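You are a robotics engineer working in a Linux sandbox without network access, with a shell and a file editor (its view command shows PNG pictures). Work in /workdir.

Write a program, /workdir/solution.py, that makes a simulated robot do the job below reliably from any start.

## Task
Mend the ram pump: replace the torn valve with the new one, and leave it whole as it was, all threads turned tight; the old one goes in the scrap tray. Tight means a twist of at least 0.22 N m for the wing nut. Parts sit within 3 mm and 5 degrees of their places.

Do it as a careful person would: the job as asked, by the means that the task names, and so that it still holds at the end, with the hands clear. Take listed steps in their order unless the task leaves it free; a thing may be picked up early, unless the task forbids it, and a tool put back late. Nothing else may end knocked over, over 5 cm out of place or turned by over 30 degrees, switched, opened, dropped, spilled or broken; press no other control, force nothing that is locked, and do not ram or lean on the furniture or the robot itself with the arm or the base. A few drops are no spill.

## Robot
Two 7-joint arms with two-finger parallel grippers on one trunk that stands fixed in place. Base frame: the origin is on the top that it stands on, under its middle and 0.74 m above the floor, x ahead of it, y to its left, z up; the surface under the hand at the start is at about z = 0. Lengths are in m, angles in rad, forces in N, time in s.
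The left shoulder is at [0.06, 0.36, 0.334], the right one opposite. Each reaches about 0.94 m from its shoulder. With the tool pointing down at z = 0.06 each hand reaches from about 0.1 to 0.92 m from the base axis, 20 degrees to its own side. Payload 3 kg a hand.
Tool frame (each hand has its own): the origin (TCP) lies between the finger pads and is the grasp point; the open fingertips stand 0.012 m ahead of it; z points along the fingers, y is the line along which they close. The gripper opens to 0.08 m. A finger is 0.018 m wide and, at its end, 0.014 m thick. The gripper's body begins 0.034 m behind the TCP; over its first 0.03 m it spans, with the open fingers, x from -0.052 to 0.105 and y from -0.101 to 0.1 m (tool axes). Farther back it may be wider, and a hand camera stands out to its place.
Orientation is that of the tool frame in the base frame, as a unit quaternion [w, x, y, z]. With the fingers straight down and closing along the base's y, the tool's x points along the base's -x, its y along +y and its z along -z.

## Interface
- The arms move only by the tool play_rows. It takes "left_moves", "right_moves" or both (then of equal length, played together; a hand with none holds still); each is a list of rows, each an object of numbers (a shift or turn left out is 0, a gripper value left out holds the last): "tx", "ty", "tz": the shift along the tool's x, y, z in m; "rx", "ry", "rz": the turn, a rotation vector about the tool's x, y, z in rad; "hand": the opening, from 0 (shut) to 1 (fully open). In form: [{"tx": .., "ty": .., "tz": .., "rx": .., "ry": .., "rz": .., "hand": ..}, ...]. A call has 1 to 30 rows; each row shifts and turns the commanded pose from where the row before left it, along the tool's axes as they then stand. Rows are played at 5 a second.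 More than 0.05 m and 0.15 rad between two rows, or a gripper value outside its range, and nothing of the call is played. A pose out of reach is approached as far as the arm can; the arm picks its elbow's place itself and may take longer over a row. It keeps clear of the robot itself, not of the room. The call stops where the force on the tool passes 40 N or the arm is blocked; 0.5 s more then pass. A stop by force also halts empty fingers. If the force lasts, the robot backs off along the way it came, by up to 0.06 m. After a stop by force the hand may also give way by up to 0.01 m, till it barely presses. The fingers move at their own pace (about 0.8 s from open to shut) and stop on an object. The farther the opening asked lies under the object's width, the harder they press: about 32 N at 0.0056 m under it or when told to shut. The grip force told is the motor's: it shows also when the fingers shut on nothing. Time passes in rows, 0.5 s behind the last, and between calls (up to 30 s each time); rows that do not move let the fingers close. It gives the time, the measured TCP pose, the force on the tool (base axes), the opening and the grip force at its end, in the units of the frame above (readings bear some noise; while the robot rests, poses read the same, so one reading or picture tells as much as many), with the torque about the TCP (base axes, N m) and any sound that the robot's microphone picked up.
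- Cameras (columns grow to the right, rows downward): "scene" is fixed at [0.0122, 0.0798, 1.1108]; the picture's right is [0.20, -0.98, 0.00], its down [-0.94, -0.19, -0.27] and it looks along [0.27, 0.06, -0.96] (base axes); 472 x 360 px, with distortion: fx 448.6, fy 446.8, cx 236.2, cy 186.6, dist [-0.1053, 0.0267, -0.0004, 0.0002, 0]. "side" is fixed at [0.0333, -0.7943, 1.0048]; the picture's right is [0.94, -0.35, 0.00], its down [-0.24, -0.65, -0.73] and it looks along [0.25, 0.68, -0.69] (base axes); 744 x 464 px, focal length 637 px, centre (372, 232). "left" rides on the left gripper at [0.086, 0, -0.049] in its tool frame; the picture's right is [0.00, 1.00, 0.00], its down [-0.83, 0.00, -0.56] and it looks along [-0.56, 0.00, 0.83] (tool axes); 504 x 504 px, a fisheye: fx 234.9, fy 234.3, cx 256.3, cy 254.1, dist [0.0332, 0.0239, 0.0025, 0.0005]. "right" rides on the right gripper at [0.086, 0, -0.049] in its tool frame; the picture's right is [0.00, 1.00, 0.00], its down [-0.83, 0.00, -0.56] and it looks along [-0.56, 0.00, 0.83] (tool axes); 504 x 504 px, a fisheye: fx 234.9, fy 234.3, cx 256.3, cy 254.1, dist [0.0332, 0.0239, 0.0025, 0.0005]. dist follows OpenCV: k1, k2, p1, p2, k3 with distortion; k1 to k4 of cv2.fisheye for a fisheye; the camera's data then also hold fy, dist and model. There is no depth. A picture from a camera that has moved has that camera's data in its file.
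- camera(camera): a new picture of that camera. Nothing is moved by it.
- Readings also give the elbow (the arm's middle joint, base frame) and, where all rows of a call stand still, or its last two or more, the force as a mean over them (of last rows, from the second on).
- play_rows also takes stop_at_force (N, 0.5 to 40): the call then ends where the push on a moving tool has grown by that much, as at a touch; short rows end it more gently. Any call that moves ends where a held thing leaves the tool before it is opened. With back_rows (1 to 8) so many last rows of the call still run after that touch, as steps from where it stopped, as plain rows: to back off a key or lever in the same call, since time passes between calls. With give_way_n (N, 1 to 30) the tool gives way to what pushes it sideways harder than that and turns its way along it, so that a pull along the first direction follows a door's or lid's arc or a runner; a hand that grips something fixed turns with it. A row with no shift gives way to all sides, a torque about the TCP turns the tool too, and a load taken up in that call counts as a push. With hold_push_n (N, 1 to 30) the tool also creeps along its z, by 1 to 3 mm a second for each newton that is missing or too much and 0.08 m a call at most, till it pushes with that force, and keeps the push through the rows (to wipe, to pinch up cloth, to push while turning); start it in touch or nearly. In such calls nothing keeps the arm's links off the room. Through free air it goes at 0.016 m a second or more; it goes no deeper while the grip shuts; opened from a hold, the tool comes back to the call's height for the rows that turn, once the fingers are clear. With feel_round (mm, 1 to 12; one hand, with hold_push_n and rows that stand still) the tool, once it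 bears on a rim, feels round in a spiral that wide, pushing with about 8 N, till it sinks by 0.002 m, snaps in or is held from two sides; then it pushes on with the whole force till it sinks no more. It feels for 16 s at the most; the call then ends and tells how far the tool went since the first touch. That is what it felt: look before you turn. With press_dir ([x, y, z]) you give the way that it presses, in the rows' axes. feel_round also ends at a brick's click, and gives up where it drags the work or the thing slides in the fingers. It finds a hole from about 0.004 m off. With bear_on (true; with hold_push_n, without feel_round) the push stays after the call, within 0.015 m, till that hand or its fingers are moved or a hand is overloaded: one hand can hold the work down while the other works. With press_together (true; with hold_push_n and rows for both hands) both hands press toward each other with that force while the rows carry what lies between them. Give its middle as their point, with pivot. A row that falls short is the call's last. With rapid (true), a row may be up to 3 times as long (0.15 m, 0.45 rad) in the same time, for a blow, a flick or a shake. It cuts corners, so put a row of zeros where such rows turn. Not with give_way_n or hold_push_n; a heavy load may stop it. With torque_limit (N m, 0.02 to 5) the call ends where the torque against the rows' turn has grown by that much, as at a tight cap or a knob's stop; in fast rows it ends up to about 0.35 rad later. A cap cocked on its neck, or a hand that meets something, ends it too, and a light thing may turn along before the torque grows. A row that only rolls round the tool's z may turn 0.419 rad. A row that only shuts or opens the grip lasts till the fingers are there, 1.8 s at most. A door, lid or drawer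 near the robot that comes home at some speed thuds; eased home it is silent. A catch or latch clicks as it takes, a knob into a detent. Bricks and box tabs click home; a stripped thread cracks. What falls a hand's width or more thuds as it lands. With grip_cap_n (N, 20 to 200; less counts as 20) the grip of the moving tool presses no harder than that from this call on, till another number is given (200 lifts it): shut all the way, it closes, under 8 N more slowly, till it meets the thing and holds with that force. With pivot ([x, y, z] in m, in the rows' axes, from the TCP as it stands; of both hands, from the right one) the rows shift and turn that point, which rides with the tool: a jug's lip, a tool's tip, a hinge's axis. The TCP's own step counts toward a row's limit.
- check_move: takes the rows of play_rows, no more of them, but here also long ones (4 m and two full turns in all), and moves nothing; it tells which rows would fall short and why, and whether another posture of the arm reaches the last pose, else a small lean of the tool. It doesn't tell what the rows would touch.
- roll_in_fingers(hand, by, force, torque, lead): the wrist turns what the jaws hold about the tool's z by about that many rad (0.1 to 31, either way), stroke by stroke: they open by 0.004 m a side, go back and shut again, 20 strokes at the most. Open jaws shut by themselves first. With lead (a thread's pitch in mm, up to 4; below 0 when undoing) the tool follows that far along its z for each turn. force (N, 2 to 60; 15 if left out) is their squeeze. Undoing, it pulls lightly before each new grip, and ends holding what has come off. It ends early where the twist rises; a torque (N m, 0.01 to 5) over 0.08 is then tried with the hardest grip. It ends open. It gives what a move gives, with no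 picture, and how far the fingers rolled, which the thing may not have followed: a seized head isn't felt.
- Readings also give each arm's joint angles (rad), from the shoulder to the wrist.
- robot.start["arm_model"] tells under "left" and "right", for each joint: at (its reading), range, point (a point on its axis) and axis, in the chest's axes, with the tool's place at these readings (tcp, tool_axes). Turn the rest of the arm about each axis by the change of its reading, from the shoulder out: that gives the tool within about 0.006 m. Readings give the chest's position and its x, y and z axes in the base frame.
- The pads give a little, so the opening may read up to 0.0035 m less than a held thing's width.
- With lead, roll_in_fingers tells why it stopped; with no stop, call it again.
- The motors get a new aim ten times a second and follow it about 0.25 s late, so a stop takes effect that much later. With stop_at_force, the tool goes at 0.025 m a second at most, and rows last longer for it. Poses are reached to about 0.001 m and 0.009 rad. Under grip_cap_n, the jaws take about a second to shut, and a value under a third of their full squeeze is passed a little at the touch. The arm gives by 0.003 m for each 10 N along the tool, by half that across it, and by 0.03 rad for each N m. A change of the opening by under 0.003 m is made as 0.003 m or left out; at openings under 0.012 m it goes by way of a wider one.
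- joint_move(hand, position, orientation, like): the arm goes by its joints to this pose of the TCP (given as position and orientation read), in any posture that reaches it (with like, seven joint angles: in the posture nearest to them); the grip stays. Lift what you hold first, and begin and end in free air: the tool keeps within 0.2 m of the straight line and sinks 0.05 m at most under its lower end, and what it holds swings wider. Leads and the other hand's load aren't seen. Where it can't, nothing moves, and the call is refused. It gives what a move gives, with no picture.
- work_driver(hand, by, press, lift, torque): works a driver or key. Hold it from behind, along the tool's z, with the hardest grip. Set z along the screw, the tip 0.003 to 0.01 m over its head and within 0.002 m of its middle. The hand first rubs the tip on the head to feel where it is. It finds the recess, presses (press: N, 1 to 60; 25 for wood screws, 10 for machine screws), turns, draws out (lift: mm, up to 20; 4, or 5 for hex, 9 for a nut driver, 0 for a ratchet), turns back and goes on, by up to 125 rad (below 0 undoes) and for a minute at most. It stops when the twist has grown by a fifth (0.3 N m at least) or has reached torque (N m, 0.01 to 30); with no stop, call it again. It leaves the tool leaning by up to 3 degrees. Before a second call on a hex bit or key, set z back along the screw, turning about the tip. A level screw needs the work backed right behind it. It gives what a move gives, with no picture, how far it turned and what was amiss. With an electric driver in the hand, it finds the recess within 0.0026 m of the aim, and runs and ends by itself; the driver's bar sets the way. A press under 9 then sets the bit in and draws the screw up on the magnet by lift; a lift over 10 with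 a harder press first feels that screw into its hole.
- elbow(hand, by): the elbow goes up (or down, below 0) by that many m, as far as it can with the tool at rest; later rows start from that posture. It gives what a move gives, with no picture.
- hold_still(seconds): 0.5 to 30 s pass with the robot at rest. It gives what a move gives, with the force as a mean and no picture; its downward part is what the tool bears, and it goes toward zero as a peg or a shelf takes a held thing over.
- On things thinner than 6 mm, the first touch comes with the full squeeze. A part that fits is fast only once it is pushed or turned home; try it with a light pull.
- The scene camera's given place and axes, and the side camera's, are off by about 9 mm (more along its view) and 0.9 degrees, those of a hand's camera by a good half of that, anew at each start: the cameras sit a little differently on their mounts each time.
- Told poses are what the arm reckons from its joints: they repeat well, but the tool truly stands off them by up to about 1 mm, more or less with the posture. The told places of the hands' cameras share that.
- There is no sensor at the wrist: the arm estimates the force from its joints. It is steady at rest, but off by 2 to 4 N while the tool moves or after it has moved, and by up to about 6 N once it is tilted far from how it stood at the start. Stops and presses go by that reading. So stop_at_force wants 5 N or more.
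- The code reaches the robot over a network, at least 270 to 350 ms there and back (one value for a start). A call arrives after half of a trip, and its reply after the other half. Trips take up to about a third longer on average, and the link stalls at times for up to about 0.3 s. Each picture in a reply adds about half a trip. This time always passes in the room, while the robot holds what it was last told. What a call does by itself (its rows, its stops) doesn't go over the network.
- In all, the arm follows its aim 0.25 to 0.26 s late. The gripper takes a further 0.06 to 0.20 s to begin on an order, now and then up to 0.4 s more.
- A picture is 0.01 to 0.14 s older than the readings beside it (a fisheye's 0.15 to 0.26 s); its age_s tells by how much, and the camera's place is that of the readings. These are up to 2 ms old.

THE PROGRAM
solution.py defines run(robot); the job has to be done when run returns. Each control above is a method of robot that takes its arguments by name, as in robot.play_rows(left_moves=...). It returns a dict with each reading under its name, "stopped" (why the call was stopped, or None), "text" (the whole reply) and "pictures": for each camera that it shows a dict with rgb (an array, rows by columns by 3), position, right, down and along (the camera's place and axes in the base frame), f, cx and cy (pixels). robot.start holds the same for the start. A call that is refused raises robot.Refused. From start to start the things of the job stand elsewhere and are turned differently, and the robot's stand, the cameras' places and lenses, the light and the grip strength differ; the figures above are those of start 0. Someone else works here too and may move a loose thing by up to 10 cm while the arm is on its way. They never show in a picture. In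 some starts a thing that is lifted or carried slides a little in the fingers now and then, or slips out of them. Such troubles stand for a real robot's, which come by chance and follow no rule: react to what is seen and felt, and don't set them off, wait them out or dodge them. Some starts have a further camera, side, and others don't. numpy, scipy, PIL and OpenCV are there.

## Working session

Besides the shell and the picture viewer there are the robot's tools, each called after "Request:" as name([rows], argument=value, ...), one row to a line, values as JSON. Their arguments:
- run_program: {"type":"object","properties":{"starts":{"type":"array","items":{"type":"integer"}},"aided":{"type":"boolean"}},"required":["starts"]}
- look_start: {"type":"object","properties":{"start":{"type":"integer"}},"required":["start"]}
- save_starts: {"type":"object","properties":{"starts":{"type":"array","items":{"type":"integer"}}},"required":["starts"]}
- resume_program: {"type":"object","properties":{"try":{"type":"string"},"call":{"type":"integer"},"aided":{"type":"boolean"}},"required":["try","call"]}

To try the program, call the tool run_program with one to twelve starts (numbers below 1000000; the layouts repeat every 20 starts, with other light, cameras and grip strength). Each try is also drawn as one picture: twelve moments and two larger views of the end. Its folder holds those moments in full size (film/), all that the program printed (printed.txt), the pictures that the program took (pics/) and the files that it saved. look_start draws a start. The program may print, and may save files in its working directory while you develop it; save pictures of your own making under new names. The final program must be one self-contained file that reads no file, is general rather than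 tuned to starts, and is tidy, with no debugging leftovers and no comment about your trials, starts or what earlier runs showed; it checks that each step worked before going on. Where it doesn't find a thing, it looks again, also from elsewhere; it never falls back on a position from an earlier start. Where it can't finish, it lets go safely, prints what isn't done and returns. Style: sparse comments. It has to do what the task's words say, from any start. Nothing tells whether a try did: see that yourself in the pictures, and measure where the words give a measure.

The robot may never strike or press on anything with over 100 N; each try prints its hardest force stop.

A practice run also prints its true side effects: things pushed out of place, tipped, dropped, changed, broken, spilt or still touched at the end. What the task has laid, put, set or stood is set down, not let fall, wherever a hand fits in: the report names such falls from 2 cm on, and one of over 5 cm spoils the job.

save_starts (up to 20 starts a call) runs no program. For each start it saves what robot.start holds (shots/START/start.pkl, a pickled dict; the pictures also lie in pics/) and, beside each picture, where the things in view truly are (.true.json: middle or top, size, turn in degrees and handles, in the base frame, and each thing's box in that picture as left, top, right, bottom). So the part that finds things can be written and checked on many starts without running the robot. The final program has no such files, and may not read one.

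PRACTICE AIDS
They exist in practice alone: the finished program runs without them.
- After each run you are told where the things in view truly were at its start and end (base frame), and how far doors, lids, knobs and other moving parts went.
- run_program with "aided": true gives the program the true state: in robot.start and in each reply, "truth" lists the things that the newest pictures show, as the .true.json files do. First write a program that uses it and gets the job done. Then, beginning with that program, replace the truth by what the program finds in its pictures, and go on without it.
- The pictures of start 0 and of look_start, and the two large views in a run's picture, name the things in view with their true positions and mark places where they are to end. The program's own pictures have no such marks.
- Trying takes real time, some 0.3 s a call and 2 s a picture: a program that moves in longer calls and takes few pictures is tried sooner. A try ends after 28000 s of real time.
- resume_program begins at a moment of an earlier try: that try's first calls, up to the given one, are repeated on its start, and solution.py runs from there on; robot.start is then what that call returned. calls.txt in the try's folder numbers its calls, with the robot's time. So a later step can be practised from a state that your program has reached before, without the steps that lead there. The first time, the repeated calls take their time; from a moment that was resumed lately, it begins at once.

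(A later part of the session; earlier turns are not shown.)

```bash
cd /workdir; cut -c1-1000 runs/029_start120/log.txt runs/030_start120/log.txt
```

```text
   0    0  J [ 45  31 -16 250  16  31 -90]
 213  327  see_nut h-0.27 y-90.6 q0.71 TRUE-est [0.2 0.4 0. ] tilt 0/0
 250  371  way -1 -82:0.19/0 -85:0.09/0 -88:0.02/0 -92:0.07/0 -94:0.16/1 -97:0.25/1 -100:0.13/0 -103:0.08/0 -106:0.14/1 -109:0.18/1 -112:-0.02/1 -115:0.08/1 -118:0.10/1 -121:-0.02/1 -124:0.18/0 -127:-0.07/0 -130:-0.07/1 -133:0.07/1 -136:0.07/0 -139:0.07/1 -142:0.13/1 -145:0.08/1 -149:0.09/0 -151:0.15/0 -154:0.08/1 -157:0.21/0 -160:0.15/0 -163:0.03/1 -166:-0.05/1 -169:0.05/1
 256  378  see_nut h-0.52 y-168.6 q0.73 TRUE-est [0.2 0.4 0.3] tilt 0/0
 256  378  [(149.0, [0.0, 0.021]), (-169.0, [0.192, 0.213])]
 294  422  way -1 -161:0.03/0 -164:0.01/0 -167:0.01/0 -170:0.07/1 -173:0.23/0 -176:0.03/0 -179:0.06/1 -182:0.02/1 -185:0.02/0 -187:-0.04/0 -191:0.00/0 -194:-0.07/1 -197:-0.05/0 -200:0.00/1 -203:0.15/1 -206:0.08/0 -209:0.10/1 -212:0.05/0 -215:0.18/0 -218:0.06/1 -221:-0.07/1 -224:-0.07/1 -227:0.01/1 -230:0.19/1 -233:-0.11/0 -236:-0.17/0 -239:-0.17/1 -242:0.08/0 -245:0.07/0 -248:-0.04/1 -251:0.14/0 -254:0.10/0 -254:1.18/35 -256:2.50/36
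 300  430  see_nut h-0.65 y105.7 q0.71 TRUE-est [0.2 0.4 0.4] tilt 0/0
 300  430  [(149.0, [0.0, 0.021]), (106.0, [0.191, 0.212])]
 328  462  way 1 98:-0.22/0 101:-0.09/0 104:0.08/0 107:-0.17/0 110:-0.10/0 113:-0.11/1 116:0.13/1 119:-0.12/1 122:0.05/1 125:-0.01/1 128:0.01/0 131:0.01/1 134:0.01/0 137:-0.00/0 140:-0.22/1 143:-0.05/1 146:-0.23/0 149:-0.00/1 152:0.07/0 155:-0.05/1 158:-0.08/0 161:0.11/1 164:-0.01/0 167:-0.12/1
 334  469  see_nut h-0.51 y167.4 q0.66 TRUE-est [0.2 0.4 0.3] tilt 0/0
 334  469  [(149.0, [0.0, 0.021]), (167.0, [0.192, 0.213])]
 364  504  way -1 175:-0.12/0 172:0.00/0 169:0.00/0 166:0.19/1 163:0.22/1 160:0.01/0 157:-0.02/1 154:0.04/1 152:-0.11/0 148:0.11/1 145:0.12/1 143:-0.04/1 139:-0.10/1 136:0.11/1 133:-0.04/1 130:-0.06/0 127:-0.04/1 125:-0.05/0 121:-0.04/0 119:0.22/1 115:-0.03/1 112:0.16/1 109:0.05/1 106:0.03/1 105:1.32/36 104:2.55/36
 370  512  see_nut h-0.41 y105.2 q0.72 TRUE-est [0.2 0.4 0.2] tilt 0/0
 370  512  [(149.0, [0.0, 0.021]), (106.0, [0.191, 0.212])]
 370  512  STOPPED by harness
 370  512  END cpu 1
   0    0  J [  42    6   51  226   -7   79 -228]
 723 1084  !! TROUBLE in see_nut : a wing nut is not on its stud | q0.06 tool (369.9 65.2 251.2 y8 t179.6) w 0.0565 [  42    4   52  224   -1   86 -233]
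 723 1084  > recover 
 725 1088  J [  41   -2   51  220    2   96 -236]
 725 1088  > hunt wing nut
 741 1106   seen_on_pump False q0.05
 771 1152   locate False q0.08 at (287.7 134.5 11.5 y-90 t122.3) TRUE-est [ 127.2 -405.6    5.1] tilt 0/122
 787 1180   locate True q0.61 at (405.2 -271.9 -0.2 y151 t0.8) TRUE-est [0.6 0.8 0.7] tilt 0/1
 787 1180  hunt (405.4 -271.8 -0.2 y150 t0.0) astray TRUE-est [0.6 0.8 0.7] tilt 0/0
 788 1180  choose [ 405.4 -271.8   14.8    0.    -0.     0.    60.5] open 56 db 0.0
 788 1180  J [ 135  -38 -124  282  -72   56 -238]
 790 1196  !! UNWIND [ 41 -56  12 228   6 141  51] None
 790 1196  > pick_up wing nut
 791 1196   choose [ 405.4 -271.8   14.8    0.    -0.     0.    60.5] open 56 db 0.0
 797 1204   confirm wing nut q0.65 TRUE-est [0.7 0.4 0.7] tilt 0/0
 800 1208   confirm wing nut q0.66 TRUE-est [0.8 0.2 0.7] tilt 0/0
 801 1212   . {'stop_at_force': 8} z14.5 F [-0.3, -0.5, -0.3] Mz 0.08 w 0.0565 
 806 1218   close_on w38.9 g44 F[-2.1 -0.1 -0.1]
 809 1222   check_hold held(0.1 -0.0 15.8 lean 0.1 -0.1) q0.62 alt 0.62 held(-0.2 -0.3 15.7 lean 0.4 -0.2) ok w38.9 TRUE-est [ 0.6 -0.2  0.6] tilt 0/0
 809 1222  J [ 31  23  -3 282   8   8 -86]
 809 1222  > fit wing nut
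 816 1234   check_hold held(0.4 0.0 15.8 lean 0.1 -0.1) q0.73 alt 0.72 held(0.3 0.5 15.4 lean 1.4 -0.2) ok w38.9 TRUE-est [-0.2 -0.4  0.2] tilt 0/0
 818 1238   . {'stop_at_force': 7} z215.5 F [-2.2, -1.3, 0.3] Mz 0.12 w 0.0389 stopped in row 5 TOUCH
 820 1239   check_hold held(0.4 0.0 15.8 lean 0.2 -0.1) q0.71 alt 0.71 held(1.1 -0.1 15.6 lean 0.1 -0.3) ok w38.9 TRUE-est [ 0.2  0.2 -0.1] tilt 0/0
 820 1239   lower_home off home [0.  0.2 7.9] F[-1.7 -1.1  0. ]
 820 1239   > screw wing nut
 822 1244    is_free False F[ 3.3  4.3 -6.8]
 827 1250    see_nut h7.05 y98.5 q0.75 TRUE-est [ 0.2  0.4 -0.3] tilt 0/0
 829 1253    close_on w39.2 g44 F[-2.3 -0.2  2. ]
 835 1262    see_nut h6.45 y-81.8 q0.74 TRUE-est [0.2 0.4 0.3] tilt 0/0
 837 1265    close_on w38.9 g44 F[-1.3  2.8  1.1]
 843 1274    see_nut h6.02 y99.7 q0.74 TRUE-est [ 0.2  0.4 -0.3] tilt 0/0
 846 1279    close_on w39.2 g44 F[-1.3  3.5 -0.3]
 854 1292    see_nut h5.26 y-81.5 q0.74 TRUE-est [ 0.2  0.4 -0.5] tilt 0/0
 856 1296    close_on w38.9 g44 F[-2.5  0.2  0.2]
 862 1304    see_nut h4.62 y99.5 q0.74 TRUE-est [0.2 0.4 0.1] tilt 0/0
 865 1309    close_on w39.2 g43 F[-2.6  0.  -1.1]
 874 1322    see_nut h3.99 y-82.0 q0.74 TRUE-est [ 0.2  0.4 -0.2] tilt 0/0
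 877 1327    close_on w39.2 g45 F[-3.1  0.2  0.2]
 883 1337    see_nut h3.44 y99.6 q0.73 TRUE-est [0.2 0.4 0.3] tilt 0/0
 885 1341    close_on w38.9 g43 F[-2.7  1.3 -0.3]
 891 1349    see_nut h2.90 y-81.3 q0.74 TRUE-est [ 0.2  0.4 -0.2] tilt 0/0
 893 1353    close_on w38.9 g44 F[-1.8  1.3 -0.6]
 899 1362    see_nut h2.25 y99.4 q0.74 TRUE-est [ 0.2  0.4 -0.5] tilt 0/0
 901 1366    close_on w39.2 g44 F[-1.  -0.6 -0.5]
 907 1375    see_nut h1.38 y-82.3 q0.74 TRUE-est [0.2 0.4 0.4] tilt 0/0
 909 1379    close_on w38.9 g44 F[-1.9  0.   0.9]
 915 1388    see_nut h0.93 y99.2 q0.74 TRUE-est [ 0.2  0.4 -0.2] tilt 0/0
 915 1388  J [  38   12   56  228   -8   75 -228]
 915 1388  > pick_up wing nut
 916 1388   choose [ 509.4 -240.9   14.8    0.    -0.     0.    58.5] open 56 db 0.0
 923 1398   confirm wing nut q0.61 TRUE-est [0.5 0.7 0.7] tilt 0/0
 926 1401   confirm wing nut q0.64 TRUE-est [0.5 0.9 0.7] tilt 0/0
 927 1406   . {'stop_at_force': 8} z15.0 F [-2.9, 0.4, -0.2] Mz 0.09 w 0.0561 
 932 1412   close_on w39.2 g44 F[-2.7  1.1  0.1]
 935 1416   check_hold held(-0.4 -0.1 14.8 lean -0.1 -0.0) q0.61 alt 0.61 held(0.1 -0.2 14.2 lean 0.8 0.0) ok w39.2 TRUE-est [0.5 0.7 0.3] tilt 0/0
 935 1416  J [ 10  39  12 248 -17  27 -63]
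 935 1416  > fit wing nut
 944 1430   check_hold held(-0.5 0.1 14.8 lean -0.0 -0.0) q0.70 alt 0.69 held(-0.4 0.2 14.6 lean 0.4 -0.1) ok w39.2 TRUE-est [0.5 0.6 0.2] tilt 1/0
 949 1438   . {'stop_at_force': 7} z214.7 F [-1.0, 2.1, 0.3] Mz 0.1 w 0.0392 stopped in row 8 TOUCH
 951 1439   check_hold held(0.0 0.2 14.8 lean 0.0 -0.0) q0.71 alt 0.71 held(0.1 0.2 15.0 lean -0.6 -0.1) ok w39.2 TRUE-est [-0.1  0.4 -0.4] tilt 0/0
 951 1439   lower_home off home [ 0.2 -0.   8.1] F[-0.9  2.2  0. ]
 951 1439   > screw wing nut
 953 1443    is_free False F[-3.7  0.4 -4.8]
 958 1450    see_nut h7.67 y104.1 q0.73 TRUE-est [ 0.1  0.4 -0.9] tilt 0/0
 960 1453    close_on w38.9 g43 F[-2.3  0.9  0.5]
 967 1463    see_nut h6.52 y-75.0 q0.73 TRUE-est [0.1 0.4 0.2] tilt 0/0
 970 1468    close_on w39.2 g44 F[-1.5 -0.3 -0.7]
 976 1477    see_nut h6.23 y105.3 q0.73 TRUE-est [ 0.1  0.4 -0.5] tilt 0/0
 979 1482    close_on w39.2 g44 F[-2.3 -0.4  0.6]
 985 1491    see_nut h5.17 y-76.3 q0.74 TRUE-est [ 0.1  0.4 -0.4] tilt 0/0
 987 1494    close_on w38.9 g44 F[-1.6 -0.1 -1. ]
 993 1503    see_nut h4.68 y104.4 q0.74 TRUE-est [0.1 0.4 0.1] tilt 0/0
 996 1508    close_on w38.9 g43 F[-1.5  3.6  0.5]
1002 1516    see_nut h4.21 y-75.4 q0.73 TRUE-est [ 0.1  0.4 -0.5] tilt 0/0
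1005 1521    close_on w39.2 g44 F[-1.   2.9  0.2]
1012 1532    see_nut h3.59 y104.6 q0.73 TRUE-est [0.1 0.4 0.2] tilt 0/0
1014 1535    close_on w38.9 g44 F[-0.9  0.2  0.2]
1020 1544    see_nut h3.13 y-75.3 q0.73 TRUE-est [ 0.1  0.4 -0.4] tilt 0/0
1022 1548    close_on w38.9 g44 F[-1.3  0.1  1.3]
1028 1556    see_nut h2.17 y105.5 q0.73 TRUE-est [ 0.1  0.4 -0.4] tilt 0/0
1030 1560    close_on w39.2 g44 F[-1.3  0.   0.7]
1036 1571    see_nut h1.66 y-75.7 q0.73 TRUE-est [0.1 0.4 0.1] tilt 0/0
1039 1575    close_on w38.9 g44 F[-2.3  0.3  2.8]
1047 1586    see_nut h0.89 y105.2 q0.73 TRUE-est [ 0.1  0.4 -0.1] tilt 0/0
1047 1586  J [  33   47   77  191  -42   91 -208]
1047 1586  > tighten 
1053 1596   see_nut h0.57 y99.8 q0.62 TRUE-est [0.2 0.4 0.2] tilt 0/0
1060 1609   . {'torque_limit': 0.55} z207.5 F [-2.3, 0.7, 0.0] Mz 0.11 w 0.0251 
1062 1612   wrench False y8.5 Mz -0.06
1066 1616   see_nut h0.28 y8.1 q0.69 TRUE-est [0.2 0.4 0.5] tilt 0/0
1072 1624   see_nut h0.49 y105.5 q0.64 TRUE-est [0.1 0.4 0.2] tilt 0/0
1081 1639   . {'torque_limit': 0.55} z207.0 F [-1.4, 0.1, 0.0] Mz 0.1 w 0.0251 
1083 1642   wrench False y14.6 Mz 0.13
1087 1646   see_nut h0.46 y13.8 q0.74 TRUE-est [0.1 0.4 0.3] tilt 0/0
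1093 1652   see_nut h0.26 y8.3 q0.68 TRUE-est [0.2 0.4 0.5] tilt 0/0
1099 1665   . {'torque_limit': 0.55} z206.2 F [-2.6, 3.7, -0.4] Mz 0.47 w 0.0251 stopped in row 19 (right hand): the torque grew by the amount asked
1101 1668   wrench False y-83.0 Mz 0.14
1105 1672   see_nut h0.19 y-81.7 q0.74 TRUE-est [ 0.2  0.4 -0.4] tilt 0/0
1111 1679   see_nut h0.42 y14.8 q0.69 TRUE-est [0.1 0.4 0.3] tilt 0/0
1120 1696   . {'torque_limit': 0.55} z206.8 F [-1.3, -0.7, 0.4] Mz 0.47 w 0.0244 stopped in row 18 (right hand): the torque grew by the amount asked
1122 1698   wrench True y-77.0 Mz 0.07
1126 1703   see_nut h0.17 y-76.6 q0.73 TRUE-est [ 0.1  0.4 -0.4] tilt 0/0
1132 1709   see_nut h-0.15 y-82.2 q0.72 TRUE-est [ 0.2  0.4 -0.1] tilt 0/0
1138 1718   . {'torque_limit': 0.55} z206.8 F [0.1, 2.2, 1.4] Mz 0.6 w 0.0257 stopped in row 5 (right hand): the torque grew by the amount asked
1139 1719   . {} z206.8 F [-1.3, 0.6, 0.6] Mz 0.01 w 0.0253 stopped in row 1 (right hand): the held thing left the tool
1139 1719   !! TROUBLE in wrench : a move was stopped: stopped in row 1 (right hand): the held thing left the tool; the commanded pose is now the measured one | q0.72 tool (369.9 64.7 206.6 y-113 t179.7) w 0.0253 [ 23  14  71 227 -14  75 -12]
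1139 1719  > recover 
1141 1722  J [ 22   5  72 225  -5  85 -18]
1141 1722  > tighten 
1146 1729   see_nut h-0.03 y-82.1 q0.71 TRUE-est [ 0.2  0.4 -0.2] tilt 0/0
1152 1739   . {'torque_limit': 0.55} z206.5 F [-1.2, 3.2, 1.5] Mz 0.46 w 0.0264 stopped in row 5 (right hand): the torque grew by the amount asked
1153 1740   . {} z206.2 F [-2.2, 0.4, 0.2] Mz 0.1 w 0.0222 stopped in row 1 (right hand): the held thing left the tool
1153 1740   !! TROUBLE in wrench : a move was stopped: stopped in row 1 (right hand): the held thing left the tool; the commanded pose is now the measured one | q0.71 tool (369.8 64.6 206.0 y-114 t179.7) w 0.0222 [ 37  13  56 228 -10  74 -14]
1153 1740  > recover 
1155 1743  J [ 37   5  57 225  -4  84 -18]
1155 1743  > tighten 
1160 1750   see_nut h-0.11 y-82.2 q0.71 TRUE-est [ 0.2  0.4 -0.1] tilt 0/0
1166 1759   . {'torque_limit': 0.55} z206.9 F [0.5, 2.8, 0.8] Mz 0.87 w 0.0266 stopped in row 5 (right hand): the torque grew by the amount asked
1167 1760   . {} z207.0 F [-1.2, 1.0, -0.6] Mz -0.06 w 0.0211 stopped in row 1 (right hand): the held thing left the tool
1167 1760   !! TROUBLE in wrench : a move was stopped: stopped in row 1 (right hand): the held thing left the tool; the commanded pose is now the measured one | q0.71 tool (369.6 64.7 206.8 y-115 t179.8) w 0.0211 [ 48  12  45 228  -8  74 -13]
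1167 1760  > recover 
1169 1763  J [ 47   4  46 225  -2  84 -16]
1169 1763  > tighten 
1174 1770   see_nut h0.19 y-81.4 q0.70 TRUE-est [ 0.2  0.4 -0.4] tilt 0/0
1180 1780   . {'torque_limit': 0.55} z206.9 F [-1.7, 3.9, -0.4] Mz 0.62 w 0.0262 stopped in row 5 (right hand): the torque grew by the amount asked
1181 1781   . {} z206.6 F [-2.5, 0.9, 0.2] Mz 0.11 w 0.0249 stopped in row 1 (right hand): the held thing left the tool
1181 1781   !! TROUBLE in wrench : a move was stopped: stopped in row 1 (right hand): the held thing left the tool; the commanded pose is now the measured one | q0.70 tool (369.7 65.1 206.4 y-114 t179.8) w 0.0249 [ 55  11  38 228  -6  74 -16]
1181 1781  > recover 
1183 1784  J [ 55   4  39 225  -2  84 -19]
1183 1784  > tighten 
1188 1791   see_nut h-0.35 y-82.5 q0.70 TRUE-est [0.2 0.4 0.1] tilt 0/0
1194 1801   . {'torque_limit': 0.55} z206.3 F [-1.8, 3.2, 0.0] Mz 0.45 w 0.0257 stopped in row 5 (right hand): the torque grew by the amount asked
1195 1802   . {} z206.1 F [-2.1, -0.3, 0.2] Mz -0.1 w 0.0251 stopped in row 1 (right hand): the held thing left the tool
1195 1802   !! TROUBLE in wrench : a move was stopped: stopped in row 1 (right hand): the held thing left the tool; the commanded pose is now the measured one | q0.70 tool (370.1 64.6 205.9 y-113 t179.8) w 0.0251 [ 61  11  32 228  -5  74 -18]
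1195 1802  > recover 
1197 1805  J [ 60   4  33 225  -1  84 -21]
1197 1805  > tighten 
1202 1812   see_nut h-0.13 y-81.9 q0.69 TRUE-est [ 0.2  0.4 -0.1] tilt 0/0
1208 1821   . {'torque_limit': 0.55} z207.1 F [-1.1, 0.6, 1.4] Mz 0.39 w 0.026 stopped in row 5 (right hand): the torque grew by the amount asked
1209 1822   . {} z207.0 F [-0.7, 0.4, 0.4] Mz -0.14 w 0.0249 stopped in row 1 (right hand): the held thing left the tool
1209 1822   !! TROUBLE in wrench : a move was stopped: stopped in row 1 (right hand): the held thing left the tool; the commanded pose is now the measured one | q0.69 tool (370.0 64.6 206.8 y-113 t179.6) w 0.0249 [ 64  11  29 228  -4  74 -19]
1209 1822  STOPPED by harness
1209 1822  END cpu 25
```

```bash
cd /workdir && ls && wc -l src/*.py && cat cfg.json && cat build.sh && cat src/a_head.py
```

```text
ba.py
build.sh
cal15.pkl
calib.pkl
calib2.pkl
cfg.json
crop.py
dev.py
ed.py
lib0.py
m0.png
m1.png
mont.py
old
pics
runs
shots
shp.py
sm.py
solution.py
src
start0
t1.py
t10.py
t11.py
t12.py
t13.py
t14.py
t15.py
t16.py
t17.py
t18.py
t19.py
t2.py
t3.py
t4.py
t5.py
t6.py
t7.py
t8.py
t9.py
tab.py
then.py
v0.py
vis.py
   86 src/a_head.py
  116 src/b_shapes.py
  200 src/c_vision.py
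  144 src/d_arm.py
   83 src/e_bench.py
   53 src/f_parts.py
  267 src/g_bench.py
  526 src/h_job.py
  119 src/z_dev.py
 1594 total
{"state":"/workdir/runs/026_start120/state_718.pkl","then":"/workdir/then.py"}
#!/bin/sh
cd /workdir
cat src/[a-y]_*.py > solution.py
[ "$1" = final ] || cat src/z_dev.py >> solution.py
python3 -c "import solution" && rm -f log.txt rec.bin; wc -l solution.py
"""Mends the ram pump: nuts, yoke and dome off, valve changed, everything back on and tight."""
import contextlib
import itertools
from collections import namedtuple

import cv2
import numpy as np
from numpy.linalg import inv, norm
from scipy import ndimage
from scipy.sparse import csr_matrix
from scipy.sparse.csgraph import dijkstra
from scipy.spatial import ConvexHull, cKDTree
from scipy.spatial.transform import Rotation

MM = 0.001
DEG = np.pi / 180
UP = np.array([0.0, 0.0, 1.0])


class Trouble(Exception):
    """A step did not work out."""


class Stuck(Exception):
    """The job cannot be finished."""


# ---------------------------------------------------------------- geometry

def frame(p=(0, 0, 0), turn=(0, 0, 0)):
    T = np.eye(4)
    turn = np.array(turn, float)
    T[:3, :3] = cv2.Rodrigues(turn)[0] if turn.ndim == 1 else turn
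    T[:3, 3] = p
    return T


def spin(angle):
    return frame(turn=(0, 0, angle))


def shifted(T, by):
    return frame(by) @ T


def apply(T, P):
    return np.asarray(P, float) @ T[:3, :3].T + T[:3, 3]


def rotvec(R):
    return Rotation.from_matrix(R[:3, :3]).as_rotvec()


def wrap(angle, period=2 * np.pi):
    return (angle + period / 2) % period - period / 2


def swing(a, b):
    """The least turn from direction a to direction b."""
    axis = np.cross(a, b)
    return axis / max(norm(axis), 1e-9) * np.arctan2(norm(axis), a @ b)


def heading(T):
    return np.arctan2(T[1, 0], T[0, 0])


def tilt(T):
    return np.arccos(np.clip(T[2, 2], -1, 1))


def apart(a, b):
    return norm((np.asarray(a) - b)[..., :2], axis=-1)


def foot(points):
    return np.r_[(points[:, :2].min(0) + points[:, :2].max(0)) / 2, points[:, 2].min()]


DOWN = frame(turn=(0, np.pi, 0))


def tool_at(p, yaw, lean=0.0):
    """Fingers down; a positive lean about the closing line raises the camera's side."""
    return frame(p, (0, 0, yaw)) @ DOWN @ frame(turn=(0, lean, 0))
```

```bash
cd /workdir && cat src/h_job.py
```

```text
# ---------------------------------------------------------------- the job

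PITCH = 1.25 * MM
TIGHT = 0.55
GOOD = 2
YAWS = np.arange(0, 360, 15) * DEG
LEANS = np.array([0, 15, -15, 30, -24, 42, 52]) * DEG


def tips_at(p, yaw, lean):
    """The tool pose whose fingertips reach down to p."""
    return tool_at(p + (12 * np.cos(lean) + 9 * abs(np.sin(lean))) * MM * UP, yaw, lean)


class Job(Bench):
    scrapped = tight = False

    # ---- taking things

    def holding(self, part):
        return self.arm.width > 0.4 * part.grip.span and self.arm.read('grip_force') > 2

    def check_hold(self, part):
        """Measures how the part lies in the fingers, and whether that is straight enough to fit it."""
        view = self.arm.look()
        if not self.holding(part):
            raise Trouble(f'the {part.name} is not in the hand')
        shape, tool = part.shape, view.tool
        if part.soft:
            squash = inv(part.held[:3, :3]) @ np.diag([1, min(1, view.width / part.grip.span), 1]) @ part.held[:3, :3]
            shape = Shape([c @ squash for c in shape.solids], [(c @ squash, n) for c, n in shape.lines])
        T = refine([view], shape, tool @ part.held, (1, 0.5, 0.1, 0.1, 0.3, 0.1), about=tool)
        support = match([view], shape, T)[0]
        pitched = [tool @ frame(turn=(0, a * DEG, 0)) @ part.held for a in range(-48, 49, 8)]
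        slid, better = search([view], shape, pitched, (grid(1.5, 9, 0, 12) + 0.006 * UP) @ tool[:3, :3].T,
                              lambda T: refine([view], shape, T, (1.5, 0.3, 1.5, 0.3, 3, 1), about=tool))
        differs = norm((slid - T)[:3, 3]) > 1.8 * MM or tilt(inv(T) @ slid) > 4 * DEG
        if better > max(support + (0.03 if differs else 0.08), SURE):
            T, support = slid, better
        if support > SURE:
            part.held = inv(tool) @ T
        off = apply(part.held, part.grips[0].height * UP)
        part.straight = (support > SURE and part.grip is part.grips[0] and tilt(DOWN @ part.held) < 3 * DEG
                         and abs(off[0]) < 3 * MM and abs(off[2]) < 5 * MM)

    def close_on(self, part):
        """Shuts the fingers. Only the part's own standing grip has a sure width."""
        arm, span = self.arm, part.grip.span
        proper = part.grip is part.grips[0]
        arm.grip(span - 3 * MM if part.soft and proper else 0.012 if part.soft else 0)
        if not (0.6 * span if proper else 4 * MM) < arm.width < span + 4 * MM:
            raise Trouble(f'the fingers missed the {part.name}')
        if not proper:
            part.grip = part.grip._replace(span=arm.width)

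    def take(self, part):
        part.held, part.state = inv(self.arm.pose) @ part.pose, HELD
        part.held[1, 3] = -part.grip.height * part.held[1, 2]

    def grasp(self, part, T):
        if self.arm.touch(T, 8, 3 * MM) and self.arm.miss(T) > 2 * MM:
            raise Trouble(f'the fingers met something at the {part.name}')
        self.arm.move(T, within=0.4 * MM)
        self.close_on(part)

    def pump_yaw(self, part):
        """The hand's yaw for this part: clear of the studs, and easy on the wrist."""
        if part in self.nuts:
            return self.arm.easy_yaw(part.home[:3, 3]) + 90 * DEG
        yaw = heading(self.pump) - (0 if part is self.yoke else 35 * DEG)
        easy = self.arm.easy_yaw(self.pump[:3, 3])
        return easy + wrap(yaw - easy, np.pi)

    def take_off(self, part):
        arm, part.grip = self.arm, part.grips[0]
        if part in self.nuts:
            self.unscrew(part)
        else:
            T = tool_at(apply(part.pose, part.grip.height * UP), self.pump_yaw(part))
            arm.grip(part.grip.opening)
            self.travel(shifted(T, 0.035 * UP), within=0.5 * MM)
            self.grasp(part, T)
        self.take(part)
        arm.rise(part.lead + 0.012, step=0.005)
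        self.check_hold(part)

    def holds(self, part, pose):
        """Ways to grip the part squarely, as it stands or lies. Those that get the job on have a drawback under GOOD."""
        axis, lying = pose[:3, 2], tilt(pose) > 35 * DEG
        grip, points = part.grips[-1]._replace() if lying else part.grips[0], part.points(pose)
        ground = max(points[:, 2].min(), self.table) + 1.3 * MM
        if abs(axis[2]) < np.cos(35 * DEG):
            yaws = np.arctan2(axis[1], axis[0]) + np.array([0, np.pi])
        else:
            yaws = YAWS if part.across is None else heading(pose) + part.across * DEG + np.array([0, np.pi])
        for yaw, lean, slide in itertools.product(yaws, LEANS, part.slides):
            contact = apply(pose, grip.height * UP + slide)
            T = tips_at(np.r_[contact[:2], max(contact[2] - 0.012, ground)], yaw, lean)
            held, inside = inv(T) @ pose, apply(inv(T), points)
            if inside[abs(inside[:, 0] - 0.03) < 0.08, 2].min() < -0.0325:
                continue
            if lying:
                # The hand can lean farther with its camera up than down to stand the part up.
                most = (LEANS.max() if held[0, 2] > 0 else -LEANS.min()) + (0 if part.small else 20 * DEG)
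                left = max(tilt(DOWN @ held) - most, 0)
                drawback = 2 * left if left < part.topple else GOOD
            else:
                drawback = 0 if part.last_hold is None else 0.4 * min(norm(rotvec(inv(held) @ part.last_hold)), 1)
                drawback += GOOD * (lean != 0)
            yield Option(T, grip, drawback + GOOD * slide.any())

    def good_hold(self, part, pose, tries):
        return self.choose([option for option in self.holds(part, pose) if option.drawback < GOOD], part, tries)

    def pinches(self, part):
        """Ways to get a small part between the fingers anyhow."""
        points, height = part.points(), 7 * MM
        for yaw, lean, lift in itertools.product(YAWS, LEANS, (1.3 * MM, 6 * MM)):
            across, middle = np.array([-np.sin(yaw), np.cos(yaw), 0]), apply(part.pose, height * UP)
            reach = (points - middle) @ across
            middle += across * (reach.max() + reach.min()) / 2
            T = tips_at(np.r_[middle[:2], max(points[:, 2].min(), self.table) + lift], yaw, lean)
            yield Option(T, Grip(height, np.ptp(reach), np.ptp(reach) + 0.01), GOOD + 1 + 150 * lift)

    def pick_up(self, part):
        arm, views = self.arm, []
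        option = (self.good_hold(part, part.pose, 20)
                  or self.choose([*self.holds(part, part.pose), *(self.pinches(part) if part.small else ())], part))
        part.misses += 1
        if option is None or part.misses % 4 == 0:
            return self.drag(part)
        hold, part.grip = inv(part.pose) @ option.pose, option.grip
        arm.grip(part.grip.opening)
        self.travel(option.pose @ frame((0, 0, -0.1)))
        for back in (0.1, 0.045):
            arm.move(part.pose @ hold @ frame((0, 0, -back)))
            views.append(arm.look())
            self.confirm(part, views)
        self.grasp(part, part.pose @ hold)
        self.take(part)
        arm.rise(0.025, step=0.005)
        self.check_hold(part)
        part.misses = 0

    def drag(self, part):
        """Draws a part toward the open with the fingertips."""
        arm, points = self.arm, part.points()
        part.mishaps += 1
        middle = foot(points)
        spots = self.room(part).way(middle, next(self.parking(part, middle))[0], self.too_near)
        out = (spots[:4][-1] - middle + [MM, 0, 0]) * [1, 1, 0]
        out /= norm(out)
        options = []
        for behind in (0.6, 0.3, 0):
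            spot = middle + behind * out * min(((points - middle) @ out).min(), -0.0) * (part is self.dome)
            spot[2] = points[apart(points, spot) < apart(points, spot).min() + 0.008, 2].max()
            for yaw, lean in itertools.product(YAWS, LEANS):
                T = tips_at(spot, yaw, lean)
                tips = apply(T, finger_points(0))
                T = shifted(T, spot - foot(tips[tips[:, 2] < spot[2] + 0.1 * MM]))
                options.append(Option(T, Grip(0, 0, 0), -behind))
        option = self.choose(options, part)
        if option is None or part.misses > 12:
            raise Stuck(f'the hand cannot get at the {part.name}')
        arm.grip(0)
        self.travel(shifted(option.pose, 0.015 * UP))
        part.lose(np.r_[(middle + 0.07 * out)[:2], self.table])
        arm.touch(shifted(option.pose, -0.012 * UP), 6, 1.5 * MM)
        rows = arm.rows(arm.path(arm.pose, [shifted(arm.pose, 0.07 * out)], 3 * MM))
        arm.play(rows, hold_push_n=7, press_dir=list(-arm.pose[2, :3]))
        arm.rise(0.04)
        arm.grip(FULL_OPENING)

    # ---- putting things down

    def upright(self, part, place, yaw):
        """The tool pose that stands the held part at this place with the hand at this yaw."""
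        T = tool_at((0, 0, 0), yaw)
        T = frame(turn=swing((T @ part.held)[:3, 2], UP)) @ T
        return shifted(T, place - (T @ part.held)[:3, 3])

    def underside(self, part, T):
        low = foot(part.points(T @ part.held))
        low[2] = min(low[2], apply(T, finger_points(self.arm.width))[:, 2].min())
        return low

    def stances(self, part, place):
        """Tool poses that bring the held part down on this place."""
        for yaw in YAWS:
            for T in [self.upright(part, place, yaw)] + [tool_at(place, yaw, lean) for lean in LEANS]:
                yield shifted(T, place - self.underside(part, T))

    def parking(self, part, start):
        """Free places with room for the hand and an open way to them, each with its cost."""
        room, others = self.room(part), [p for p in (*self.known(part), self.tray) if p.pose is not None and not p.on_pump]
        heights = room.heights.copy()
        if self.tray in others:
            heights[footprint(self.tray.points())] = 0.028
        if part is not self.dome and self.dome.on_pump:
            heights[apart(CELLS, next(self.parking(self.dome, self.pump[:3, 3]))[0]) < self.dome.radius] = 0.124
        reach, (x, y, _) = apart(NODES, self.arm.shoulder), NODES.T
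        wrist = NODES + (self.arm.shoulder - NODES) * 0.088 / (reach[:, None] + MM)
        lacks = [want - distance(heights > height)[cell(P)] for want, height, P in
                 ((part.radius + 0.035, 0.006, NODES), (0.09, 0.04, NODES), (0.135, 0.14, wrist))]
        lack = np.max(lacks + [0.13 - apart(NODES, other.pose[:3, 3]) for other in others if part is self.dome], axis=0)
        cost = 40 * lack.clip(0) + 6 * (lack + 0.04).clip(0) + 0.3 * room.ways(start, self.too_near)[0] + self.off_pump(NODES)
        cost[(reach < 0.33) | (reach > 0.78) | (x < 0.17) | (y < -0.42) | self.too_near[cell(NODES)]] = np.inf
        for _ in range(4):
            place = NODES[cost.argmin()]
            yield place + self.table * UP, cost.min()
            cost[apart(NODES, place) < 0.1] = np.inf

    def let_go(self, part, state):
        part.pose, part.last_hold, part.held, part.state = self.arm.pose @ part.held, part.held, None, state
        self.arm.grip(part.grip.opening)

    def set_down(self, part, goal):
        arm, ground = self.arm, self.underside(part, goal)[2]
        self.check_hold(part)
        goal = shifted(goal, (ground - self.underside(part, goal)[2]) * UP)
        arm.touch(shifted(goal, 4 * MM * UP), 6, 3 * MM)
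        for _ in range(2):
            arm.touch(shifted(goal, -0.008 * UP), 6, MM)
            if self.underside(part, arm.pose)[2] < ground + 3 * MM:
                break
        self.let_go(part, ASTRAY)
        arm.back_off(0.05)
        part.pose = frame((*part.pose[:2, 3], ground), heading(part.pose) * UP)

    def park(self, part):
        """Sets the part down where it can be gripped well; what cannot be brought upright is laid on its side."""
        def stands(T):
            return tilt(T @ part.held) < part.topple

        def drawback(T):
            angle = tilt(T @ part.held)
            return 6 * angle if stands(T) else 8 + 6 * abs(angle - part.rests[0, 0])

        def sound(option):
            pose = option.pose @ part.held
            if stands(option.pose):
                pose = frame((*pose[:2, 3], self.table), heading(pose) * UP)
            return part.straight and tilt(option.pose @ DOWN) < 3 * DEG or self.good_hold(part, pose, 3)
        options = [Option(T, part.grip, drawback(T) + cost) for place, cost in self.parking(part, self.arm.pose[:3, 3])
                   for T in self.stances(part, place)]
        option = self.choose(options, part, 120, sound) or self.choose(options, part)
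        if option is None:
            raise Trouble(f'there is no place for the {part.name}')
        upright = stands(option.pose)
        self.travel(shifted(option.pose, 0.03 * UP))
        self.set_down(part, option.pose)
        if upright:
            self.confirm(part, [self.arm.look()])
            part.state, part.mishaps = PARKED, 0
        else:
            part.lose(part.pose[:3, 3])

    def discard(self, part):
        tray = self.tray
        if tray.state == LOST:
            self.hunt(tray)
        option = self.choose([Option(T, part.grip, 4 * abs(x)) for x in (0, -0.025, 0.025)
                              for T in self.stances(part, apply(tray.pose, (x, 0, 0.004)))], part)
        if option is None:
            raise Trouble('there is no room for the hand at the scrap tray')
        hold = inv(tray.pose) @ option.pose
        for height in (0.07, 0.04):
            self.travel(shifted(tray.pose @ hold, height * UP))
            self.confirm(tray, [self.arm.look()])
        self.set_down(part, tray.pose @ hold)
        place = part.pose[:3, 3]
        part.pose = self.locate(part, [self.arm.look(), *self.circle(place, 0.12)], place)
        if part.pose is None or (abs(apply(inv(tray.pose), foot(part.points()))) > [0.055, 0.04, 0.01]).any():
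            part.lose(place)
            raise Trouble(f'the {part.name} is not in the tray')
        self.scrapped = True

    def lower_home(self, part):
        """Brings the held part onto its pin, ring or studs, as far down as it slides."""
        arm = self.arm
        place = part.home[:3, 3] + (7.5 * MM * UP if part in self.nuts else 0)

        def goal(height):
            return self.upright(part, place + height * UP, self.pump_yaw(part))

        def short():
            return arm.pose[2, 3] - goal(0)[2, 3]
        self.travel(goal(part.lead + 0.012), within=0.5 * MM)
        self.check_hold(part)
        if not part.straight:
            raise Trouble(f'the {part.name} has slid in the fingers')
        arm.move(goal(part.lead + 0.003), within=0.25 * MM)
        touched = arm.touch(goal(-0.006), 7, 1.5 * MM)
        if short() > 1.5 * MM:
            arm.play([{}] * 5, hold_push_n=8, feel_round=3)
        self.check_hold(part)
        if not touched or short() > (1.8 if part in self.nuts else 2.5) * MM:
            raise Trouble(f'the {part.name} did not go home')

    def fit(self, part):
        if not part.straight:
            return self.park(part)
        self.lower_home(part)
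        if part in self.nuts:
            return self.screw(part)
        self.let_go(part, PERCHED)
        self.arm.rise(0.04, step=0.02)
        self.seen_in_place(part, [self.arm.look()])

    def seen_in_place(self, part, views):
        part.pose = part.home
        self.confirm(part, views)
        if apart(part.pose[:3, 3], part.home[:3, 3]) > 2.5 * MM:
            part.lose()
            raise Trouble(f'the {part.name} is off its place')
        part.pose, part.state, part.mishaps = part.home, SEATED, 0

    # ---- the wing nuts

    def see_nut(self, nut, spread=15):
        """Measures the height and turn of a nut on its stud."""
        view = self.arm.look()
        poses = [nut.pose @ spin(a * DEG) for a in np.arange(-spread, spread + 1, 5)]
        T, support = search([view], NUT, poses, grid(0.5, 0, 0, 2),
                            lambda T: refine([view], NUT, T, (0.1, 0.1, 1, 0, 0, 4)), blur=1, tries=2)
        if support < SURE:
            nut.lose()
            raise Trouble('a wing nut is not on its stud')
        nut.pose = frame((*nut.home[:2, 3], T[2, 3]), heading(T) * UP)
        return T[2, 3] - nut.home[2, 3]

    def roll(self, angle, pace=0.4):
        n = int(abs(angle) / pace) + 1
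        return [dict(rz=float(-angle / n))] * n

    def face_nut(self, nut, way, across):
        """Turns the open hand to a yaw from which it can turn the nut this way; returns how far it can."""
        arm = self.arm
        easy = arm.easy_yaw(nut.home[:3, 3])
        yaw = easy - way * 65 * DEG + wrap(heading(nut.pose) + across - easy + way * 65 * DEG, np.pi)
        if abs(yaw - arm.split(arm.pose)[6]) > 8 * DEG:
            arm.must(self.roll(yaw - arm.split(arm.pose)[6]))
        arm.move(tool_at(nut.pose[:3, 3] + nut.grip.height * UP, yaw), within=0.8 * MM)
        return easy + way * 90 * DEG - yaw

    def stroke(self, nut, way):
        turn = self.face_nut(nut, way, 90 * DEG)
        self.close_on(nut)
        self.turn_held(nut, turn)

    def turn_held(self, nut, turn, press=0.0):
        rise = turn / (2 * np.pi) * PITCH
        self.arm.must([dict(tz=float(press - rise / 2))] + self.roll(turn))
        nut.pose = shifted(nut.pose @ spin(turn), rise * UP)

    def is_free(self):
        z = self.arm.pose[2, 3]
        self.arm.must([dict(tz=-3 * MM)])
        return self.arm.pose[2, 3] - z > 1.6 * MM

    def wrench(self, nut, way, turn=None):
        """Turns the nut with the fingers against its wings; tells whether it came up tight."""
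        arm = self.arm
        room = self.face_nut(nut, way, 0)
        start, slack = arm.split(arm.pose)[6], way * 47 * DEG
        arm.grip(0.025)
        arm.must(self.roll(0.7 * slack))
        rest = 0.3 * slack + (room if turn is None else turn)
        tight = arm.play(self.roll(rest, 0.11), torque_limit=TIGHT if way < 0 else 1.2)
        turned = arm.split(arm.pose)[6] - start - slack
        twist = arm.read('moment')[2]
        arm.must(self.roll(-0.4 * slack))
        twist -= arm.read('moment')[2]
        arm.grip(nut.grip.opening)
        nut.pose = shifted(nut.pose @ spin(turned), turned / (2 * np.pi) * PITCH * UP)
        return bool(tight) and twist > 0.7 * TIGHT

    def reach_nut(self, nut):
        arm, nut.grip = self.arm, nut.grips[0]
        arm.grip(nut.grip.opening)
        easy = arm.easy_yaw(nut.home[:3, 3])
        self.travel(tool_at(nut.home[:3, 3] + 0.06 * UP, easy + wrap(heading(nut.pose) + 90 * DEG - easy, np.pi)))
        height = self.see_nut(nut, 90)
        arm.move(tool_at(nut.pose[:3, 3] + nut.grip.height * UP, arm.split(arm.pose)[6]), step=0.015)
        return height

    def unscrew(self, nut):
        nut.state, self.tight = PERCHED, False
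        if self.reach_nut(nut) < 1 * MM:
            self.wrench(nut, 1, 60 * DEG)
        for _ in range(24):
            self.face_nut(nut, 1, 90 * DEG)
            height = self.see_nut(nut)
            self.stroke(nut, 1)
            held = inv(self.arm.pose) @ nut.pose
            if height > 4.5 * MM and self.is_free():
                nut.pose = self.arm.pose @ held
                return
            self.arm.grip(nut.grip.opening)
        raise Trouble('a wing nut does not come off')

    def screw(self, nut):
        nut.pose = self.arm.pose @ nut.held
        self.turn_held(nut, -np.pi, 0.5 * MM)
        if self.is_free():
            raise Trouble('a wing nut did not take the thread')
        nut.held, nut.state = None, PERCHED
        for _ in range(24):
            self.arm.grip(nut.grip.opening)
            self.face_nut(nut, -1, 90 * DEG)
            if self.see_nut(nut) < 1 * MM:
                nut.state = SEATED
                return
            self.stroke(nut, -1)
        raise Trouble('a wing nut does not run down')

    def tighten(self):
        """Turns the nuts by turns, so that the yoke stays level, until both stand tight."""
        tight = []
        for nut in self.nuts * 6:
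            self.reach_nut(nut)
            tight.append(self.wrench(nut, -1))
            self.face_nut(nut, -1, 90 * DEG)
            if self.see_nut(nut) > 2 * MM:
                nut.state = PERCHED
                raise Trouble('a wing nut has jammed')
            if tight[-2:] == [True, True]:
                self.tight = True
                return
        raise Trouble('the wing nuts do not come tight')

    # ---- the whole of it

    def due(self):
        """The part to be dealt with next and what to do with it; whatever belongs above it is parked first."""
        part = next((part for part in self.parts[1:] if part.state != SEATED), None) if self.scrapped else self.torn
        if part is not None and part not in self.nuts:
            for above in self.parts[:max(1, self.parts.index(part)):-1]:
                if above.state != PARKED:
                    return above, self.park
        return part, self.discard if part is self.torn else self.fit

    def retrieve(self, part):
        """Finds a lost part. One that stands well to hand may stay where it is."""
        self.hunt(part)
        if part is self.yoke and self.dome.on_pump and not part.on_pump and not self.seen_on_pump(self.dome):
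            self.dome.lose()
        if part.state == ASTRAY and tilt(part.pose) < 3 * DEG and self.good_hold(part, part.pose, 3):
            part.state = PARKED

    def advance(self):
        """Takes the next step; tells whether the job is done."""
        part, deliver = self.due()
        lost = [other for other in self.parts if other.state == LOST]
        if not self.stocked:
            self.take_stock()
        elif self.load:
            (deliver if self.load is part else self.park)(self.load)
        elif lost:
            self.retrieve(lost[0])
        elif part:
            self.arm.unwind()
            (self.take_off if part.on_pump else self.pick_up)(part)
        elif not self.tight:
            self.tighten()
        else:
            views = self.circle(self.pump[:3, 3], 0.27)
            self.seen_in_place(self.dome, views)
            self.seen_in_place(self.yoke, views)
            return True
        return False

    def recover(self):
        """After a mishap: keeps a part that is still in the hand, else backs away to look at things anew."""
        arm, part = self.arm, self.load or self.due()[0]
        if part is not None:
            part.mishaps += 1
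            if part.state == HELD and self.holding(part) and not arm.touch(shifted(arm.pose, 0.03 * UP), 15):
                arm.unwind()
                return self.check_hold(part)
            if part.state != LOST:
                place = np.r_[(arm.pose if part.state == HELD else part.pose)[:2, 3], self.table]
                part.lose(place if part.state in (ASTRAY, PARKED) or self.off_pump(place) > 0 else None)
        arm.grip(max(arm.width, part.grip.opening if part and part.grip else 0.056))
        arm.back_off(0.04)

    def mend(self):
        step, mishaps = self.advance, 0
        for _ in range(160):
            try:
                if step():
                    return
                step = self.advance
            except Trouble as trouble:
                print('Trying again:', trouble)
                step, mishaps = self.recover, mishaps + 1
                if mishaps > 40:
                    break
        raise Stuck('too much keeps going wrong')

    def give_up(self):
        try:
            if self.load:
                self.park(self.load)
            self.arm.rise(max(0.3 - self.arm.pose[2, 3], 0), step=0.04)
        except (Trouble, Stuck) as trouble:
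            print('While letting go:', trouble)
        if not self.scrapped:
            print('Not done: the torn valve is not in the scrap tray')
        for part in self.parts[1:]:
            if part.state != SEATED:
                print(f'Not done: the {part.name} is {part.state}, not in its place')
        if not self.tight:
            print('Not done: the wing nuts are not tightened')


def run(robot):
    job = Job(robot)
    try:
        job.mend()
        print('The pump is mended.')
    except (Trouble, Stuck) as trouble:
        print('Giving up:', trouble)
        job.give_up()
```

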